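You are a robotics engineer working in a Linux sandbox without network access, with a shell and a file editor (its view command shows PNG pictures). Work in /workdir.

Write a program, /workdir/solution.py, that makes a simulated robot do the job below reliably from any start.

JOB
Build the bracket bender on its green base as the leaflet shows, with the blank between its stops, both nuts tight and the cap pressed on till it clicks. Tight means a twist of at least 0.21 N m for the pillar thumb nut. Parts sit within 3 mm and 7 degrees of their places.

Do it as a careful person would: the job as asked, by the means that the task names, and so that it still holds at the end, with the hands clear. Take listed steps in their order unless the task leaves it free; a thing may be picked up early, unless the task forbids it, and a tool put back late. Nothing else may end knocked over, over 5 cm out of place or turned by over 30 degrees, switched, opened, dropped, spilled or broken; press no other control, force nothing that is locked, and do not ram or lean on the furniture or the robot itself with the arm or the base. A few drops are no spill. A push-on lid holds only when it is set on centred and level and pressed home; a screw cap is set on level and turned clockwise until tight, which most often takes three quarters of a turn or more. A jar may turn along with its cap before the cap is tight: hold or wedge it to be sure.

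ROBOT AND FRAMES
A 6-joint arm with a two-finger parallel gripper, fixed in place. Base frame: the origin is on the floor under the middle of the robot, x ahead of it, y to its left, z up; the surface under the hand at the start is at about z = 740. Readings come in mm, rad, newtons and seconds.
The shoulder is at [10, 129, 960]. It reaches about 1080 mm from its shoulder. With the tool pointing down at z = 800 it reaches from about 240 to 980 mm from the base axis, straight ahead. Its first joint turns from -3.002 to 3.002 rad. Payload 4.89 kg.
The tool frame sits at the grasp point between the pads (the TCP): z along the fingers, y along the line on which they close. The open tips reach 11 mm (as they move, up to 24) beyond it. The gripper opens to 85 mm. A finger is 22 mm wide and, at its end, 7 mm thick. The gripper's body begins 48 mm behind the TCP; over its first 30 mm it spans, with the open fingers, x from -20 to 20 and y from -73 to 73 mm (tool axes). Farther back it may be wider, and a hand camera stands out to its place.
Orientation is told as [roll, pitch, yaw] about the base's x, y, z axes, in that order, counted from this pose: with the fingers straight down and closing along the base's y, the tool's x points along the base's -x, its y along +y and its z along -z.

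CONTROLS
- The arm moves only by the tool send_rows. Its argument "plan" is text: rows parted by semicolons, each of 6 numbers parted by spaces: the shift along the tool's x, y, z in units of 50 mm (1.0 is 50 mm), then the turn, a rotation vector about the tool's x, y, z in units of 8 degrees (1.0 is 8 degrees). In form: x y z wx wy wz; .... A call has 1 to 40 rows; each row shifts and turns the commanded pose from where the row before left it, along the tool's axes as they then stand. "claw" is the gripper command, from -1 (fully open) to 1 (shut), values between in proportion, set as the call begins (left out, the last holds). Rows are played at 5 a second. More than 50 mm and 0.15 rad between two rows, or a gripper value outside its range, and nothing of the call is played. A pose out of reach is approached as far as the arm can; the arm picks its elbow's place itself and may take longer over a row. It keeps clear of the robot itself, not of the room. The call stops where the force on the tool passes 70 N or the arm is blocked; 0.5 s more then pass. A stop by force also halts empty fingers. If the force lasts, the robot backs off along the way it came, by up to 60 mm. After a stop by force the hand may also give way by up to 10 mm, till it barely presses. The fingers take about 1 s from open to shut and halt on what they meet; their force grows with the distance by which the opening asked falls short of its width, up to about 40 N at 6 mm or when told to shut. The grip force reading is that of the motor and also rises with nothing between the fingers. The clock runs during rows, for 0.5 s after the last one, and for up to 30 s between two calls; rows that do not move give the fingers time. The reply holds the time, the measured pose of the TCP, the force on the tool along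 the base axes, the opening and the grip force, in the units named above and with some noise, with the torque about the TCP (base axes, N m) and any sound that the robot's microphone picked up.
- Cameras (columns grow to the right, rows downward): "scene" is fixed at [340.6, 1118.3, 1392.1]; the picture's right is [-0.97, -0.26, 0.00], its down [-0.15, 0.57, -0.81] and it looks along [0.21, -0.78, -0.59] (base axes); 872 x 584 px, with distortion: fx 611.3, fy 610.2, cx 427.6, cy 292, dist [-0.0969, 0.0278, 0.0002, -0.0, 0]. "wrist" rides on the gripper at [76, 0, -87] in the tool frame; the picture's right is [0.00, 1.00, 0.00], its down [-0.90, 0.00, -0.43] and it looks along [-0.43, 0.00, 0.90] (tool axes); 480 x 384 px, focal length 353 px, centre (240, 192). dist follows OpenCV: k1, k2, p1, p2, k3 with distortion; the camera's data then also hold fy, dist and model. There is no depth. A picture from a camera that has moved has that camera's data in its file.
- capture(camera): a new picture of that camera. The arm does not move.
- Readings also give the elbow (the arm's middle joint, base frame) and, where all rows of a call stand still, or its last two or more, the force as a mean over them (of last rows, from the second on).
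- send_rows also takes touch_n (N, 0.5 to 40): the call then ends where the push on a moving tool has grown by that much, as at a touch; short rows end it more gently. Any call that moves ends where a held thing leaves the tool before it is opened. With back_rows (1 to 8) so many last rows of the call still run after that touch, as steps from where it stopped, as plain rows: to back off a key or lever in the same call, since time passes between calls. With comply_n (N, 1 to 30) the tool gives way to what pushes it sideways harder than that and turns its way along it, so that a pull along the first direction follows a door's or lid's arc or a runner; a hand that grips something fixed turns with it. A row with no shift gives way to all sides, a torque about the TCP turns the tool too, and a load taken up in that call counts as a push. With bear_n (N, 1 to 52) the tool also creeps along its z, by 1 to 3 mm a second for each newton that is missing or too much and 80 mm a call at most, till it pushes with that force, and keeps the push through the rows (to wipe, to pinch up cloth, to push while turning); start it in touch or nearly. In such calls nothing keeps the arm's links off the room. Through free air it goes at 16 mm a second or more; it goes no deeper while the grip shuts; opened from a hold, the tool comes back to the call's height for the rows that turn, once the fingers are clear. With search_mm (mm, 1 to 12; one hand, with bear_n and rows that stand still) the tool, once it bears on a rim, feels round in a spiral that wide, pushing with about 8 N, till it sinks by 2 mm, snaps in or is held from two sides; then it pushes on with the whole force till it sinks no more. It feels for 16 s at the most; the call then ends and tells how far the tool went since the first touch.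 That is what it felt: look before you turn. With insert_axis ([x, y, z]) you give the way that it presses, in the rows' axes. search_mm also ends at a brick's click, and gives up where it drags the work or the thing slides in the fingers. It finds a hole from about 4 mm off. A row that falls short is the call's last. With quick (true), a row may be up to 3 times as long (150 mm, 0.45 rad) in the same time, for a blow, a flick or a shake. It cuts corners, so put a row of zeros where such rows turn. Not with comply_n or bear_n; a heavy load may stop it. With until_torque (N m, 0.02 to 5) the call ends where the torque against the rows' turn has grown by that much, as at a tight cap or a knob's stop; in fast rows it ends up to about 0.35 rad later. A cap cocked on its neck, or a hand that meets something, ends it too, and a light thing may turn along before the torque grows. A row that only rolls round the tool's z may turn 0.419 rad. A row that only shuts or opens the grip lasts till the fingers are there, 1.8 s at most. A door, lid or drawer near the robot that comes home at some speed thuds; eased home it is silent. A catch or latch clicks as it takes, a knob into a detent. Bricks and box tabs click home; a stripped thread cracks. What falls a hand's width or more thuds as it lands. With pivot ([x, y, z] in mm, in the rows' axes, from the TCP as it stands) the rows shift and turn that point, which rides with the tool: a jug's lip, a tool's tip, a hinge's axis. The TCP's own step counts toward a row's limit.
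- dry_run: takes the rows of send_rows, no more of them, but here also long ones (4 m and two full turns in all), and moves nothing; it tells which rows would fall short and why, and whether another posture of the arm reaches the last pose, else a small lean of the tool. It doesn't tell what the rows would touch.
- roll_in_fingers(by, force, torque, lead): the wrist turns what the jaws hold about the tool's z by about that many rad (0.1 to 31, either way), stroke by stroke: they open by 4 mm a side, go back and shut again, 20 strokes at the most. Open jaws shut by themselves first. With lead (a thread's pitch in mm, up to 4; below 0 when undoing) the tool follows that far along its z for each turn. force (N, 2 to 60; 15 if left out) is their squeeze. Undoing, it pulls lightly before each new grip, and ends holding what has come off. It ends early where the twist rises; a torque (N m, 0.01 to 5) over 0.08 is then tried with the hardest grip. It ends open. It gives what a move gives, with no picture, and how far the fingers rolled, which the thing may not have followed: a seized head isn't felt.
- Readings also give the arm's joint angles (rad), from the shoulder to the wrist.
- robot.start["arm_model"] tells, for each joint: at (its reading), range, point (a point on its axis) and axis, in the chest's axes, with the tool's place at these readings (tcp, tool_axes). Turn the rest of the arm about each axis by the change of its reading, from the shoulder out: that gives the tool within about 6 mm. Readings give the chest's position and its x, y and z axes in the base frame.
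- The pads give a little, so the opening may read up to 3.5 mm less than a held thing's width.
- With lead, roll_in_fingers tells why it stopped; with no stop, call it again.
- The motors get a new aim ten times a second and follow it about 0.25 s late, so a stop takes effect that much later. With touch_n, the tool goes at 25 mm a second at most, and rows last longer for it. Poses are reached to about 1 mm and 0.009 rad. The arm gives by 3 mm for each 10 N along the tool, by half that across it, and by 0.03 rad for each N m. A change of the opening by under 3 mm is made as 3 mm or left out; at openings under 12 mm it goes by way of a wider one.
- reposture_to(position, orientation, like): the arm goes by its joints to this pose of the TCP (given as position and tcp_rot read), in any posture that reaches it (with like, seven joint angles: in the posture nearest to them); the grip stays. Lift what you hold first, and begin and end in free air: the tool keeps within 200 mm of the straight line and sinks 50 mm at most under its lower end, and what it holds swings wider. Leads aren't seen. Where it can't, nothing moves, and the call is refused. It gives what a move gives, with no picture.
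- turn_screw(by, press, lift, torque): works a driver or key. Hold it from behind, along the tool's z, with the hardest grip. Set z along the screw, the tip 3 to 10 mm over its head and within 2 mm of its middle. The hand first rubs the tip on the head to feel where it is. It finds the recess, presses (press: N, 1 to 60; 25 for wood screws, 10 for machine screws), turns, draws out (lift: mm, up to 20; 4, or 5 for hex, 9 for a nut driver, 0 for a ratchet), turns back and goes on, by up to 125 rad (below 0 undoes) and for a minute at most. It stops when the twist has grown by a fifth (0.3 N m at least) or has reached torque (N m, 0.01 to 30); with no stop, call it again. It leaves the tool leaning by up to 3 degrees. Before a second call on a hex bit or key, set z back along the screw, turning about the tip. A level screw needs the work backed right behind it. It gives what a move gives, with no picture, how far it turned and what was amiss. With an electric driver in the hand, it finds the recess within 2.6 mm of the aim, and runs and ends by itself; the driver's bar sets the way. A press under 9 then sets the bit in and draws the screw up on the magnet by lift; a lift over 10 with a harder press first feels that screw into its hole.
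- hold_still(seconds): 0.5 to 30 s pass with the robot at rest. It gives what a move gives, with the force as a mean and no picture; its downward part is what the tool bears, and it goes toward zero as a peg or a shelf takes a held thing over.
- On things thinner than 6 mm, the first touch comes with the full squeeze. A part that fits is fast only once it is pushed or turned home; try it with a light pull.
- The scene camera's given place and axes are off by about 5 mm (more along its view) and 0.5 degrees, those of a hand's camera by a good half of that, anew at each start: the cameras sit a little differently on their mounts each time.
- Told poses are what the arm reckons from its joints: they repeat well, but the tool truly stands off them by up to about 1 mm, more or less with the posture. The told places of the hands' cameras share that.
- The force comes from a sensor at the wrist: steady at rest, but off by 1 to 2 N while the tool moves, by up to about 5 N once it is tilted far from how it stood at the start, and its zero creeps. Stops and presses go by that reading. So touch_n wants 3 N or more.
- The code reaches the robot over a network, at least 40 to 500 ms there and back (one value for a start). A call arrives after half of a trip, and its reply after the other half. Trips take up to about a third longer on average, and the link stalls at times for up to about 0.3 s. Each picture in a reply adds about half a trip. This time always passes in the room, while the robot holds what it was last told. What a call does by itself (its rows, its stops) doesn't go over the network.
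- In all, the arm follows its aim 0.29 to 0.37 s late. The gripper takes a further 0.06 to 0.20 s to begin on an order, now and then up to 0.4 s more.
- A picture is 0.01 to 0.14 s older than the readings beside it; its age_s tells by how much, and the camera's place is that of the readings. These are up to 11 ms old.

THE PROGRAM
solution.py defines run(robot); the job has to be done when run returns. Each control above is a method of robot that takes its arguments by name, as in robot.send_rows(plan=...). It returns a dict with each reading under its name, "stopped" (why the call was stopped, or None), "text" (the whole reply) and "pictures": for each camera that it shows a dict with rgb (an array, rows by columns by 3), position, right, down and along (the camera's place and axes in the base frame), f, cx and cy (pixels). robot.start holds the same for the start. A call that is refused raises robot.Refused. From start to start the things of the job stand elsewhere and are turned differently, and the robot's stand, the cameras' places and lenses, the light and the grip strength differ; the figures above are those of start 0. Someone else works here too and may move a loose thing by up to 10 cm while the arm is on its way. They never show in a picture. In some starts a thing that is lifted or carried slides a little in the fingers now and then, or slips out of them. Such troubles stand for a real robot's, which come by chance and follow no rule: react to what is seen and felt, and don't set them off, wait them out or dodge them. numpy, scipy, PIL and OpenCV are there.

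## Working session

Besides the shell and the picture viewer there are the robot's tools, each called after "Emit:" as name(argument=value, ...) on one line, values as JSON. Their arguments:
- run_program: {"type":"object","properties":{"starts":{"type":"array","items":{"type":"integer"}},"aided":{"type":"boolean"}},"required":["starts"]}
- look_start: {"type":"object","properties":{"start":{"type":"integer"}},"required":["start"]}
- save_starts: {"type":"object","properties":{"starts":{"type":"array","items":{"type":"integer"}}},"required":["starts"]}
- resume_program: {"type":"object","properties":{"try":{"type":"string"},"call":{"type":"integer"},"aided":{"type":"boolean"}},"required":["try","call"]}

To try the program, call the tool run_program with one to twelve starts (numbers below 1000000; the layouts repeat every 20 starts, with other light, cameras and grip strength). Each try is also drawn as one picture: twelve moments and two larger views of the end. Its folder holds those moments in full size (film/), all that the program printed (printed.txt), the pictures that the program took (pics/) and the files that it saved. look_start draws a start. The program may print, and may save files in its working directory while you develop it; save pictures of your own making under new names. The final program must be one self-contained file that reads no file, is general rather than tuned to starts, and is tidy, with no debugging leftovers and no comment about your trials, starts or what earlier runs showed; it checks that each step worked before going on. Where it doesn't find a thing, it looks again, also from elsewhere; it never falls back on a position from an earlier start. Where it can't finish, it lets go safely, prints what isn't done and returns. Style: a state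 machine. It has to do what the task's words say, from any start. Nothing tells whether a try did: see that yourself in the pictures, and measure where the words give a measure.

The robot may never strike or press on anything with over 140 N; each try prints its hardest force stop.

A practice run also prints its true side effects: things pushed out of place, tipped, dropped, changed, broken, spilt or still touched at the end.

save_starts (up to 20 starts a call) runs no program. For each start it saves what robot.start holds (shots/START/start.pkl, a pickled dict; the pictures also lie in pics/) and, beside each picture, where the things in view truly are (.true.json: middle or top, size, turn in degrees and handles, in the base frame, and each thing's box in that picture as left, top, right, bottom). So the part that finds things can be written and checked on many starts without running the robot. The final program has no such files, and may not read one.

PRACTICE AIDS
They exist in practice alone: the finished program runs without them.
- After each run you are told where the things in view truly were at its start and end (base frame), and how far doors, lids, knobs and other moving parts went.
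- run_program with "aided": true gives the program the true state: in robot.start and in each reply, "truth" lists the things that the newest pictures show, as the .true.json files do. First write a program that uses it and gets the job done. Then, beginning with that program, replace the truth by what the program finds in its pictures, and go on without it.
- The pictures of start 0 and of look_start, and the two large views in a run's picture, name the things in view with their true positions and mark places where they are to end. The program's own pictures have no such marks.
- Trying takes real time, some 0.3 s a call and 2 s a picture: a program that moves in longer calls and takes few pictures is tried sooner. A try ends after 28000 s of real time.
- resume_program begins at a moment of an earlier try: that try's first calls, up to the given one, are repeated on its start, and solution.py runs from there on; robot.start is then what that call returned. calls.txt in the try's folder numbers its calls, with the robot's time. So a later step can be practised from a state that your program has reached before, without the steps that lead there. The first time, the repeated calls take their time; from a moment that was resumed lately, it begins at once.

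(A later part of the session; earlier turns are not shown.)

```bash
cd /workdir; ls; wc -l src/*
```

```text
build.sh
pics
runs
shots
solution.py
src
start0
tmp
    75 src/00_head.py
    67 src/05_dev.py
   221 src/10_shapes.py
   121 src/20_kit.py
   122 src/30_view.py
   276 src/40_find.py
   134 src/50_arm.py
   255 src/60_bench.py
   193 src/70_grips.py
   470 src/80_build.py
  1934 total
```

```bash
cd /workdir; cat src/00_head.py src/05_dev.py src/10_shapes.py src/20_kit.py
```

```text
"""Builds the bracket bender as its leaflet shows.

Units are mm, rad and N. A pose is a 4 x 4 matrix in the robot's base frame.
Things are found by laying the edges of their drawings over the pictures.
"""
import collections
import copy
import functools
import itertools

import cv2
import numpy as np
from scipy.optimize import least_squares
from scipy.spatial.transform import Rotation

cv2.setNumThreads(1)

# ---------------------------------------------------------------- geometry

UP = np.array([0.0, 0.0, 1.0])
DOWN = np.diag([-1.0, 1.0, -1.0, 1.0])
inverse = np.linalg.inv


def shift(x=0.0, y=0.0, z=0.0):
    pose = np.eye(4)
    pose[:3, 3] = x, y, z
    return pose


def turn(x=0.0, y=0.0, z=0.0):
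    """The pose of a turn by this rotation vector."""
    pose = np.eye(4)
    pose[:3, :3] = cv2.Rodrigues(np.array([x, y, z], float))[0]
    return pose


def carry(pose, points):
    return np.asarray(points) @ pose[:3, :3].T + pose[:3, 3]


def rotvec(pose):
    return Rotation.from_matrix(pose[:3, :3]).as_rotvec()


def unit(v):
    return v / (np.linalg.norm(v, axis=-1, keepdims=True) + 1e-12)


def wrap(angle, period=2 * np.pi):
    return (angle + period / 2) % period - period / 2


def heading(pose, axis=0):
    return np.arctan2(pose[1, axis], pose[0, axis])


def lean(pose):
    """The angle between a pose's z axis and the vertical."""
    return np.arccos(np.clip(pose[2, 2], -1, 1))


def apart(a, b):
    """The level distance between two poses."""
    return np.linalg.norm(a[:2, 3] - b[:2, 3])


def nudged(pose, step, about):
    """The pose after a shift and a turn about a point, both along the base axes."""
    return shift(*(about + step[:3])) @ turn(*step[3:]) @ shift(*-about) @ pose


def hand_down(x, y, z, yaw=0.0):
    return shift(x, y, z) @ turn(z=yaw) @ DOWN

import os, time, pickle, traceback  # dev
np.set_printoptions(precision=2, suppress=True, linewidth=200)  # dev
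LOG = {"file": None, "n": 0, "calls": 0}  # dev
def log(*a):  # dev
    line = " ".join("%.2f" % x if isinstance(x, (float, np.floating)) else str(x) for x in a)  # dev
    (LOG["file"].write(line + "\n"), LOG["file"].flush()) if LOG["file"] else print(line)  # dev
def ps(t):  # dev
    p = t.pose  # dev
    return '%s (%.1f %.1f %.1f) L%.1f Y%.1f' % (t.kind.name if t.kind else '', *t.middle, np.degrees(lean(p)), np.degrees(heading(p, 0 if abs(p[2, 2]) > .9 else 2)))  # dev
def dp(a, b):  # dev
    d = inverse(a) @ b  # dev
    return '(%.2f %.2f %.2f | %.1f %.1f %.1f)' % (*d[:3, 3], *np.degrees(rotvec(d)))  # dev
def keep(name, view, things, **more):  # dev
    if LOG["file"]:  # dev
        LOG["n"] += 1  # dev
        d = dict(jpg=cv2.imencode(".png", view.rgb)[1], lens=view.lens, pose=view.pose, tool=view.tool, screens=[s.pose for s in view.screens], things=[(t.kind.name, t.pose) for t in things], **more)  # dev
        pickle.dump(d, open("v%03d_%s.pkl" % (LOG["n"], name), "wb"))  # dev
        log("  [v%03d %s]" % (LOG["n"], name))  # dev
def plain(x):  # dev
    if isinstance(x, Thing): return ("T", x.kind.name, x.pose, id(x))  # dev
    if isinstance(x, Kind): return ("K", x.name)  # dev
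    if isinstance(x, Grip): return ("G", tuple(x))  # dev
    if isinstance(x, Step): return ("S", STEPS.index(x))  # dev
    if isinstance(x, list): return ("L", [plain(v) for v in x])  # dev
    if isinstance(x, dict): return ("D", [(plain(k), v) for k, v in x.items()])  # dev
    return ("V", x)  # dev
def unplain(x, memo):  # dev
    kinds = {k.name: k for k in globals().values() if isinstance(k, Kind)}  # dev
    if x[0] == "T": return memo.setdefault(x[3], kinds[x[1]].at(shift(*x[2][:3, 3]) @ turn(*rotvec(x[2]))))  # dev
    if x[0] == "K": return kinds[x[1]]  # dev
    if x[0] == "G": return Grip(*x[1])  # dev
    if x[0] == "S": return STEPS[x[1]]  # dev
    if x[0] == "L": return [unplain(v, memo) for v in x[1]]  # dev
    if x[0] == "D": return {unplain(k, memo): v for k, v in x[1]}  # dev
    return x[1]  # dev
def snapshot(builder, state):  # dev
    skip = ("robot", "arm", "bench", "planner")  # dev
    d = [{k: plain(v) for k, v in vars(o).items() if k not in skip} for o in (builder, builder.bench)] + [{"offset": plain(builder.arm.offset)}]  # dev
    with open("states.pkl", "ab") as f: pickle.dump((LOG["calls"], state.__name__, d), f)  # dev
def restore(robot):  # dev
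    LOG["file"] = open("log.txt", "w")  # dev
    for name in ("send_rows", "capture", "dry_run", "roll_in_fingers", "hold_still"):  # dev
        def counted(f=getattr(robot, name), name=name, **k):  # dev
            LOG["calls"] += 1  # dev
            r = f(**k)  # dev
            with open("calls.pkl", "ab") as out: pickle.dump((LOG["calls"], name, k, {a: (b if a != "pictures" else {c: {e: g for e, g in d.items() if e != "rgb"} for c, d in b.items()}) for a, b in r.items() if a != "truth"}), out)  # dev
            if name != "capture" and name != "dry_run":  # dev
                with open("replies.txt", "a") as out: out.write("%d %s %s\n   %s\n" % (LOG["calls"], name, {a: (b if a != "plan" else b.count(";") + 1) for a, b in k.items()}, r["text"].split("truth")[0].replace("\n", " | ")[:900]))  # dev
            return r  # dev
        setattr(robot, name, counted)  # dev
    if RESUME:  # dev
        folder, call, name = RESUME  # dev
        first = pickle.load(open("/workdir/runs/%s/first.pkl" % folder, "rb"))  # dev
        for k in first: robot.start.setdefault(k, first[k])  # dev
        with open("/workdir/runs/%s/states.pkl" % folder, "rb") as f:  # dev
            while True:  # dev
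                n, state, d = pickle.load(f)  # dev
                if n == call and state == name: break  # dev
        builder, memo = Builder(robot), {}  # dev
        LOG["calls"] = call  # dev
        for o, dd in zip((builder, builder.bench, builder.arm), d):  # dev
            for k, v in dd.items(): setattr(o, k, unplain(v, memo))  # dev
        builder.arm.aim = builder.arm.pose  # dev
        if isinstance(builder.studied, list): builder.studied = {k: 0.7 for k in builder.studied}  # dev
    pickle.dump({k: v for k, v in robot.start.items() if k != "pictures"}, open("first.pkl", "wb"))  # dev
    if RESUME: return builder, getattr(builder, name)  # dev
RESUME = None  # dev

# ---------------------------------------------------------------- shapes

class Round:
    """An upright cylinder or cone frustum."""

    def __init__(self, radius, z0, z1, top=None, x=0.0, y=0.0):
        self.r0, self.r1 = radius, radius if top is None else top
        self.z0, self.z1, self.x, self.y = z0, z1, x, y

    def distance(self, p):
        z = p[..., 2]
        radius = self.r0
        if self.r1 != self.r0:
            radius = np.interp(z, (self.z0, self.z1), (self.r0, self.r1))
        side = np.hypot(p[..., 0] - self.x, p[..., 1] - self.y) - radius
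        return np.maximum(side, np.maximum(self.z0 - z, z - self.z1))

    def rim(self, radius, z, count):
        a = np.arange(count) * 2 * np.pi / count
        return (np.c_[self.x + radius * np.cos(a), self.y + radius * np.sin(a), np.full(count, z)],
                np.c_[-np.sin(a), np.cos(a), np.zeros(count)] * np.pi * radius / count)

    def edges(self):
        return [self.rim(r, z, int(14 + 2 * r)) for r, z in ((self.r0, self.z0), (self.r1, self.z1))]

    def outline(self, eye):
        """Points on the two lines along which the wall turns away from the eye."""
        dx, dy = eye[0] - self.x, eye[1] - self.y
        far = np.hypot(dx, dy)
        if self.r0 != self.r1 or far < 1.05 * self.r0 or self.z1 - self.z0 < 3:
            return np.zeros((0, 3))
        z = spread(self.z0, self.z1, 2.0)
        a = np.repeat(np.arctan2(dy, dx) + np.arccos(self.r0 / far) * np.array([-1, 1]), len(z))
        return np.c_[self.x + self.r0 * np.cos(a), self.y + self.r0 * np.sin(a), np.tile(z, 2)]

    def skin(self):
        count = int(8 + self.r0)
        rings = [(np.interp(z, (self.z0, self.z1), (self.r0, self.r1)), z) for z in spread(self.z0, self.z1, 5.0)]
        for radius, z in ((self.r0, self.z0), (self.r1, self.z1)):
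            rings += [(r, z) for r in spread(0, radius, 2.5)]
        return np.vstack([self.rim(r, z, count)[0] for r, z in rings])


class Prism:
    """An upright prism over a convex outline, given anticlockwise; it tapers if its top has another outline."""

    def __init__(self, corners, z0, z1, top=None):
        self.z0, self.z1 = z0, z1
        self.foot, self.top = (np.array([[*q, z] for q in ring], float)
                               for ring, z in ((corners, z0), (top or corners, z1)))
        self.normals = unit(np.cross(np.roll(self.foot, -1, 0) - self.foot, self.top - self.foot))
        self.offsets = (self.normals * self.foot).sum(1)

    def distance(self, p):
        far = np.maximum(self.z0 - p[..., 2], p[..., 2] - self.z1)
        for normal, offset in zip(self.normals, self.offsets):
            far = np.maximum(far, p @ normal - offset)
        return far

    def edges(self):
        found = []
        for starts, ends in ((self.foot, np.roll(self.foot, -1, 0)), (self.top, np.roll(self.top, -1, 0)),
                             (self.foot, self.top)):
            for a, b in zip(starts, ends):
                length = np.linalg.norm(b - a)
                if length > 3:
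                    s = spread(0, length, 2.0 + length / 50)
                    found.append((a + np.outer(s, unit(b - a)), np.tile(s[0] * unit(b - a), (len(s), 1))))
        return found

    def outline(self, eye):
        return np.zeros((0, 3))

    def skin(self):
        low, high = self.foot.min(0), self.foot.max(0)
        gap = 3.0 + (high - low).max() / 20
        points = list(itertools.product(spread(low[0], high[0], gap), spread(low[1], high[1], gap), (self.z0, self.z1)))
        for share in spread(0, 1, gap / (self.z1 - self.z0)):
            ring = self.foot + share * (self.top - self.foot)
            for a, b in zip(ring, np.roll(ring, -1, 0)):
                points += [a + s * unit(b - a) for s in spread(0, np.linalg.norm(b - a), gap)]
        return np.array(points)


def spread(low, high, gap):
    """The middles of about gap-long pieces of a range."""
    count = max(1, int(round((high - low) / gap)))
    return low + (np.arange(count) + 0.5) * (high - low) / count


def block(x0, x1, y0, y1, z0, z1):
    return Prism([(x0, y0), (x1, y0), (x1, y1), (x0, y1)], z0, z1)


def slab(length, width, z0, z1, top=None):
    """A block round the z axis; it tapers if its top has another length and width."""
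    foot, top = ([(-x / 2, -y / 2), (x / 2, -y / 2), (x / 2, y / 2), (-x / 2, y / 2)]
                 for x, y in ((length, width), top or (length, width)))
    return Prism(foot, z0, z1, top)


def turned(profile, x=0.0, y=0.0):
    """The frusta of a lathe part whose (radius, height) corners are listed from the foot up."""
    return [Round(r0, z0, z1, r1, x, y) for (r0, z0), (r1, z1) in zip(profile, profile[1:]) if z1 > z0]


class Shape:
    """Solids less cuts, with sample points on its creases and on its skin."""

    def __init__(self, solids, cuts=()):
        self.solids, self.cuts = list(solids), list(cuts)
        pieces = self.solids + self.cuts
        points, tangents = map(np.vstack, zip(*(edge for piece in pieces for edge in piece.edges())))
        first = np.unique(np.round(points, 2) + 0.0, axis=0, return_index=True)[1]
        points, tangents = points[first], tangents[first]
        u = unit(np.cross(tangents, [0.31, 0.52, 0.8]))
        v = np.cross(unit(tangents), u)
        a = np.linspace(0, 2 * np.pi, 48, endpoint=False)[:, None, None]
        filled = (self.distance(points + 0.15 * (u * np.cos(a) + v * np.sin(a))) < 0).mean(0)
        crease = (filled > 0.1) & (filled < 0.9) & (abs(filled - 0.5) > 0.07)
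        self.points, self.tangents = points[crease], tangents[crease]
        skin = np.vstack([piece.skin() for piece in self.solids])
        around = self.distance(skin + 0.2 * np.vstack([np.eye(3), -np.eye(3)])[:, None])
        self.skin = skin[(around.max(0) > 0) & (around.min(0) < 0)]
        self.hull = np.vstack([self.points, self.skin])
        self.low, self.high = self.hull.min(0), self.hull.max(0)
        self.middle = (self.low + self.high) / 2
        self.size = np.linalg.norm(self.hull - self.middle, axis=1).max()
        self.enough = 0.6 * len(self.points)  # how many edge points tell this shape from another

    def distance(self, p):
        """About how far the points lie outside the shape; below zero inside."""
        far = self.solids[0].distance(p)
        for solid in self.solids[1:]:
            far = np.minimum(far, solid.distance(p))
        for cut in self.cuts:
            far = np.maximum(far, -cut.distance(p))
        return far

    def hides(self, points, eye):
        """Which of the points this shape hides from the eye (all in the shape's own frame)."""
        rays = unit(eye - points)
        with np.errstate(divide="ignore", invalid="ignore"):
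            a, b = (self.low - points) / rays, (self.high - points) / rays
        enter = np.maximum(np.nanmax(np.minimum(a, b), 1), 0.5)
        leave = np.minimum(np.nanmin(np.maximum(a, b), 1), np.linalg.norm(eye - points, axis=1))
        hidden = np.zeros(len(points), bool)
        crossing = leave > enter
        if crossing.any():
            share = np.linspace(0.01, 1, 20)[:, None] ** 1.6
            depth = enter[crossing] + share * (leave - enter)[crossing]
            hidden[crossing] = (self.distance(points[crossing] + depth[..., None] * rays[crossing]) < -0.04).any(0)
        return hidden

    def edges(self, eye):
        """The creases and outlines that face the eye, as the middles and the halves of short strokes."""
        outline = np.vstack([solid.outline(eye) for solid in self.solids])
        outline = outline[self.distance(outline) > -0.05]
        points = np.vstack([self.points, outline])
        tangents = np.vstack([self.tangents, np.tile(UP, (len(outline), 1))])
        seen = ~self.hides(points, eye)
        return points[seen], tangents[seen]


class Thing:
    """A shape at a pose."""

    def __init__(self, shape, pose, kind=None):
        self.shape, self.pose, self.kind = shape, pose, kind

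    def at(self, pose):
        return Thing(self.shape, pose, self.kind)

    @property
    def middle(self):
        return carry(self.pose, self.shape.middle)

    @property
    def hull(self):
        return carry(self.pose, self.shape.hull)

    def distance(self, points):
        return self.shape.distance(carry(inverse(self.pose), points))

    def near(self, point, radius):
        local = carry(inverse(self.pose), point)
        return np.linalg.norm(local - np.clip(local, self.shape.low, self.shape.high)) < radius

    def sunk_in(self, others):
        """The share of this thing's skin that lies inside other things."""
        points, inside = self.hull, False
        for other in others:
            if other.near(self.middle, self.shape.size):
                inside = inside | (other.distance(points) < -2)
        return np.mean(inside)


class Stack:
    """Things that move as one, as a shape in the frame of the first of them."""

    def __init__(self, things):
        self.things = [thing.at(inverse(things[0].pose) @ thing.pose) for thing in things]
        self.middle, self.enough, self.seen = things[0].shape.middle, 50, []

    def edges(self, eye):
        for earlier, edges in self.seen:
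            if np.linalg.norm(earlier - eye) < 2:
                return edges
        found = []
        for thing in self.things:
            points, halves = thing.shape.edges(carry(inverse(thing.pose), eye))
            points, halves = carry(thing.pose, points), halves @ thing.pose[:3, :3].T
            for other in self.things:
                if other is not thing and len(points):
                    back = inverse(other.pose)
                    seen = ~other.shape.hides(carry(back, points), carry(back, eye))
                    points, halves = points[seen], halves[seen]
            found.append((points, halves))
        self.seen.append((eye, tuple(map(np.vstack, zip(*found)))))
        return self.seen[-1][1]

# ---------------------------------------------------------------- drawings

TABLE_Z = 740.0
BOARD_TOP = 8.8
PILLAR_X, DOWEL_X, STOP_X = 90.0, 40.0, 61.4
SHOULDER, PILLAR_TOP = 70.0, 90.0
BOTH = (-1, 1)
LARGE = 30.0  # the size from which a part has edges enough to be told at a glance


class Kind:
    """A kind of thing: its drawing, its colour, and how it rests and is held.

    band: the heights between which the pads hold it; widths: its width along its y and x;
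    period: the turn after which it looks the same; rests: the leans at which it can lie.
    """

    def __init__(self, name, colour, shape, band=None, widths=(), period=0.0, rests=(0,), offsets=(0,)):
        self.name, self.colour, self.shape = name, colour, shape
        self.band, self.widths, self.period, self.rests = band, widths, period, np.radians(rests)
        self.offsets, self.height = offsets, shape.high[2]

    def at(self, pose):
        return Thing(self.shape, pose, self)


def ring(outer, bore, height):
    return Shape([Round(outer, 0, height)], [Round(bore, 0, height)])


def pillar(x):
    return turned([(6.9, 0), (6.9, SHOULDER - 1.6), (5.8, SHOULDER), (4, SHOULDER),
                   (4, PILLAR_TOP - 1.2), (3, PILLAR_TOP)], x)


def board(*fixtures):
    return [slab(250, 230, 0, BOARD_TOP), block(-125, 125, 107, 115, BOARD_TOP, 24), *fixtures]


def peg(x, y, radius, height):
    return Round(radius, BOARD_TOP, BOARD_TOP + height, x=x, y=y)


BASE = Kind("base", "green",
            Shape([slab(229.6, 91.8, -18, 0), *pillar(-PILLAR_X), *pillar(PILLAR_X)],
                  [Round(4.1, -12, 0, x=s * DOWEL_X) for s in BOTH]), period=np.pi)
DIE_BOARD = Kind("die board", "wood", Shape(
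    board(block(-2, 54, -88, -66, BOARD_TOP, 23), block(66, 116, -88, -66, BOARD_TOP, 21.3),
          block(14, 22, -22, 18, BOARD_TOP, 20.8), block(74, 82, -22, 18, BOARD_TOP, 20.8),
          peg(-98, -62.5, 10.5, 8), peg(-46, -62.5, 10.5, 8), peg(-85, 7, 5.5, 11), peg(-85, 65, 5.5, 11)),
    [Round(r, BOARD_TOP, 23, x=x, y=-77) for r, x in ((4.4, 9), (4.4, 43), (3.5, 76), (3.5, 106))]),
    period=2 * np.pi)
PUNCH_BOARD = Kind("punch board", "wood", Shape(
    board(block(-60, -51, 41, 102, BOARD_TOP, 16.8), block(51, 60, 41, 102, BOARD_TOP, 16.8),
          peg(-14, -75, 6, 11), peg(-14, -3, 6, 11), peg(42, -75, 9, 8), peg(42, -3, 9, 8))), period=2 * np.pi)
LETTERING = Shape([block(-42, 42, 33, 42, 0, 0.1), block(-42, 42, -42, -33, 0, 0.1)])  # on one side of the base
LEAFLET = Kind("leaflet", "steel", Shape([slab(297, 418, 0, 2)]), period=np.pi, rests=[-62])

DOWEL = Kind("dowel", "steel", Shape(turned([(2.9, 0), (4, 1.4), (4, 28.6), (2.9, 30)])),
             (17, 30), [8], rests=[0, 90])
DIE = Kind("die", "steel",
           Shape([slab(136, 56, 0, 24)],
                 [slab(32.4, 56, 8.8, 24, (42.8, 56))] + [Round(4.3, 0, 24, x=s * DOWEL_X) for s in BOTH]
                 + [Round(3.1, 11, 24, x=s * STOP_X) for s in BOTH]),
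           (9, 24), [56], np.pi, offsets=(-28, 28))
STOP = Kind("stop", "brass", Shape(turned([(1.8, 0), (3, 1.5), (3, 12), (3.9, 12), (3.9, 25.2), (2.8, 27)])),
            (15, 27), [7.8], rests=[0, 90, 180])
BLANK = Kind("blank", "steel",
             Shape([Prism([(57, -23.6), (57, 23.6), (16, 27), (-16, 27),
                           (-57, 23.6), (-57, -23.6), (-16, -27), (16, -27)], 0, 1.5)],
                   [block(s * 15 - 0.3, s * 15 + 0.3, -27, 27, 1.2, 1.5) for s in BOTH]),
             (-5, 1.5), [54], np.pi)
SEAT = Kind("spring seat", "dark", ring(15.9, 7.6, 4.8), (-1.5, 4.8), [32])
SPRING = Kind("spring", "red",
              Shape(turned([(13.3, 0), (14.4, 1.2), (14.4, 43.4), (13.3, 44.6)]), [Round(7.4, 0, 44.6)]),
              (28, 44.6), [28.8], rests=[0, 90])
PLATE = Kind("plate", "brass",
             Shape([slab(219.8, 54, 0, 11.8)], [slab(29.4, 32.2, 0, 11.8)]
                   + [Round(11.3, 0, 11.8, x=s * PILLAR_X) for s in BOTH]),
             (-1, 11.8), [54], np.pi)
BUSH = Kind("bush", "brass",
            Shape(turned([(9.3, 0), (10.8, 2.2), (10.8, 12), (15, 12), (15, 19.5)]), [Round(7.2, 0, 19.5)]),
            (13, 19.5), [30], rests=[0, 66, 180])
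PUNCH = Kind("punch", "dark",
             Shape([slab(24, 27, 0, 2.5, (28.8, 31.6)), slab(28.8, 31.6, 2.5, 33), slab(43.8, 35.6, 33, 42.2),
                    *turned([(6.8, 42.2), (6.8, 52.6), (5.6, 54)])]),
             (34.2, 42.2), [35.6, 43.8], np.pi, rests=[0, 82])
WASHER = Kind("washer", "steel", ring(13.9, 4.3, 3.6), (0, 3.6), [28])
NUT = Kind("nut", "dark", Shape([Round(10.5, 0, 4.5), Round(13.8, 4.5, 17.5)], [Round(4.1, 0, 17.5)]),
           (6, 17.5), [28], rests=[0, 90, 180])
CAP = Kind("cap", "dark", Shape(turned([(14.8, 0), (14.8, 17), (9, 20.5)]), [Round(7, 0, 12)]),
           (4, 17), [29.6], rests=[0, 90, 180])

# Where each board offers its parts: the foot's place in the board's frame.
HOMES = {
    DIE_BOARD: [(DIE, 48, 66, BOARD_TOP), (BLANK, 48, -2, 20.8), (SEAT, -98, -62.5, 16.8), (SEAT, -46, -62.5, 16.8),
                (SPRING, -85, 7, BOARD_TOP), (SPRING, -85, 65, BOARD_TOP), (STOP, 76, -77, 9.4), (STOP, 106, -77, 9.4),
                (DOWEL, 9, -77, 9.2), (DOWEL, 43, -77, 9.2)],
    PUNCH_BOARD: [(PLATE, 0, 71.5, 16.8), (WASHER, 42, -75, 16.8), (WASHER, 42, -3, 16.8),
                  (PUNCH, -85, -3, BOARD_TOP), (BUSH, -14, -75, BOARD_TOP), (BUSH, -14, -3, BOARD_TOP),
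                  (NUT, 98, -75, BOARD_TOP), (NUT, 98, -3, BOARD_TOP), (CAP, -85, -75, BOARD_TOP)],
}

# The hand, in the tool frame; a finger's frame is at its tip, on the pad's face.
FINGER = Shape([block(-11, 11, 0, 7, -37, 0), block(-8, 8, 7, 13.5, -37, -7),
                block(-14, 14, 0, 16, -60, -35), block(-14, 14, 16, 40, -75, -41)])
PALM = Shape([slab(40, 128, -100, -48), Round(39, -200, -92), block(-55, -30, -22, 22, -127, -86),
              block(35, 100, -14, 14, -135, -86)])
OPEN_PADS = Shape([block(10.7, 11, 44.15, 49.4, -26.4, 7.6), block(10.7, 11, -49.4, -44.15, -26.4, 7.6)])
EYE, GAZE = np.array([76, 0, -87]), np.array([-0.36, 0, 0.933])


def tip_reach(width):
    """How far the finger tips stand beyond the TCP at this opening."""
    return np.interp(width, [0, 9, 17, 30, 42.5, 64, 85.3], [24.4, 24.7, 24.7, 23.9, 22.9, 18.4, 11.1])


def finger_poses(width):
    return [turn(z=side) @ shift(0, width / 2, tip_reach(width)) for side in (0, np.pi)]
```

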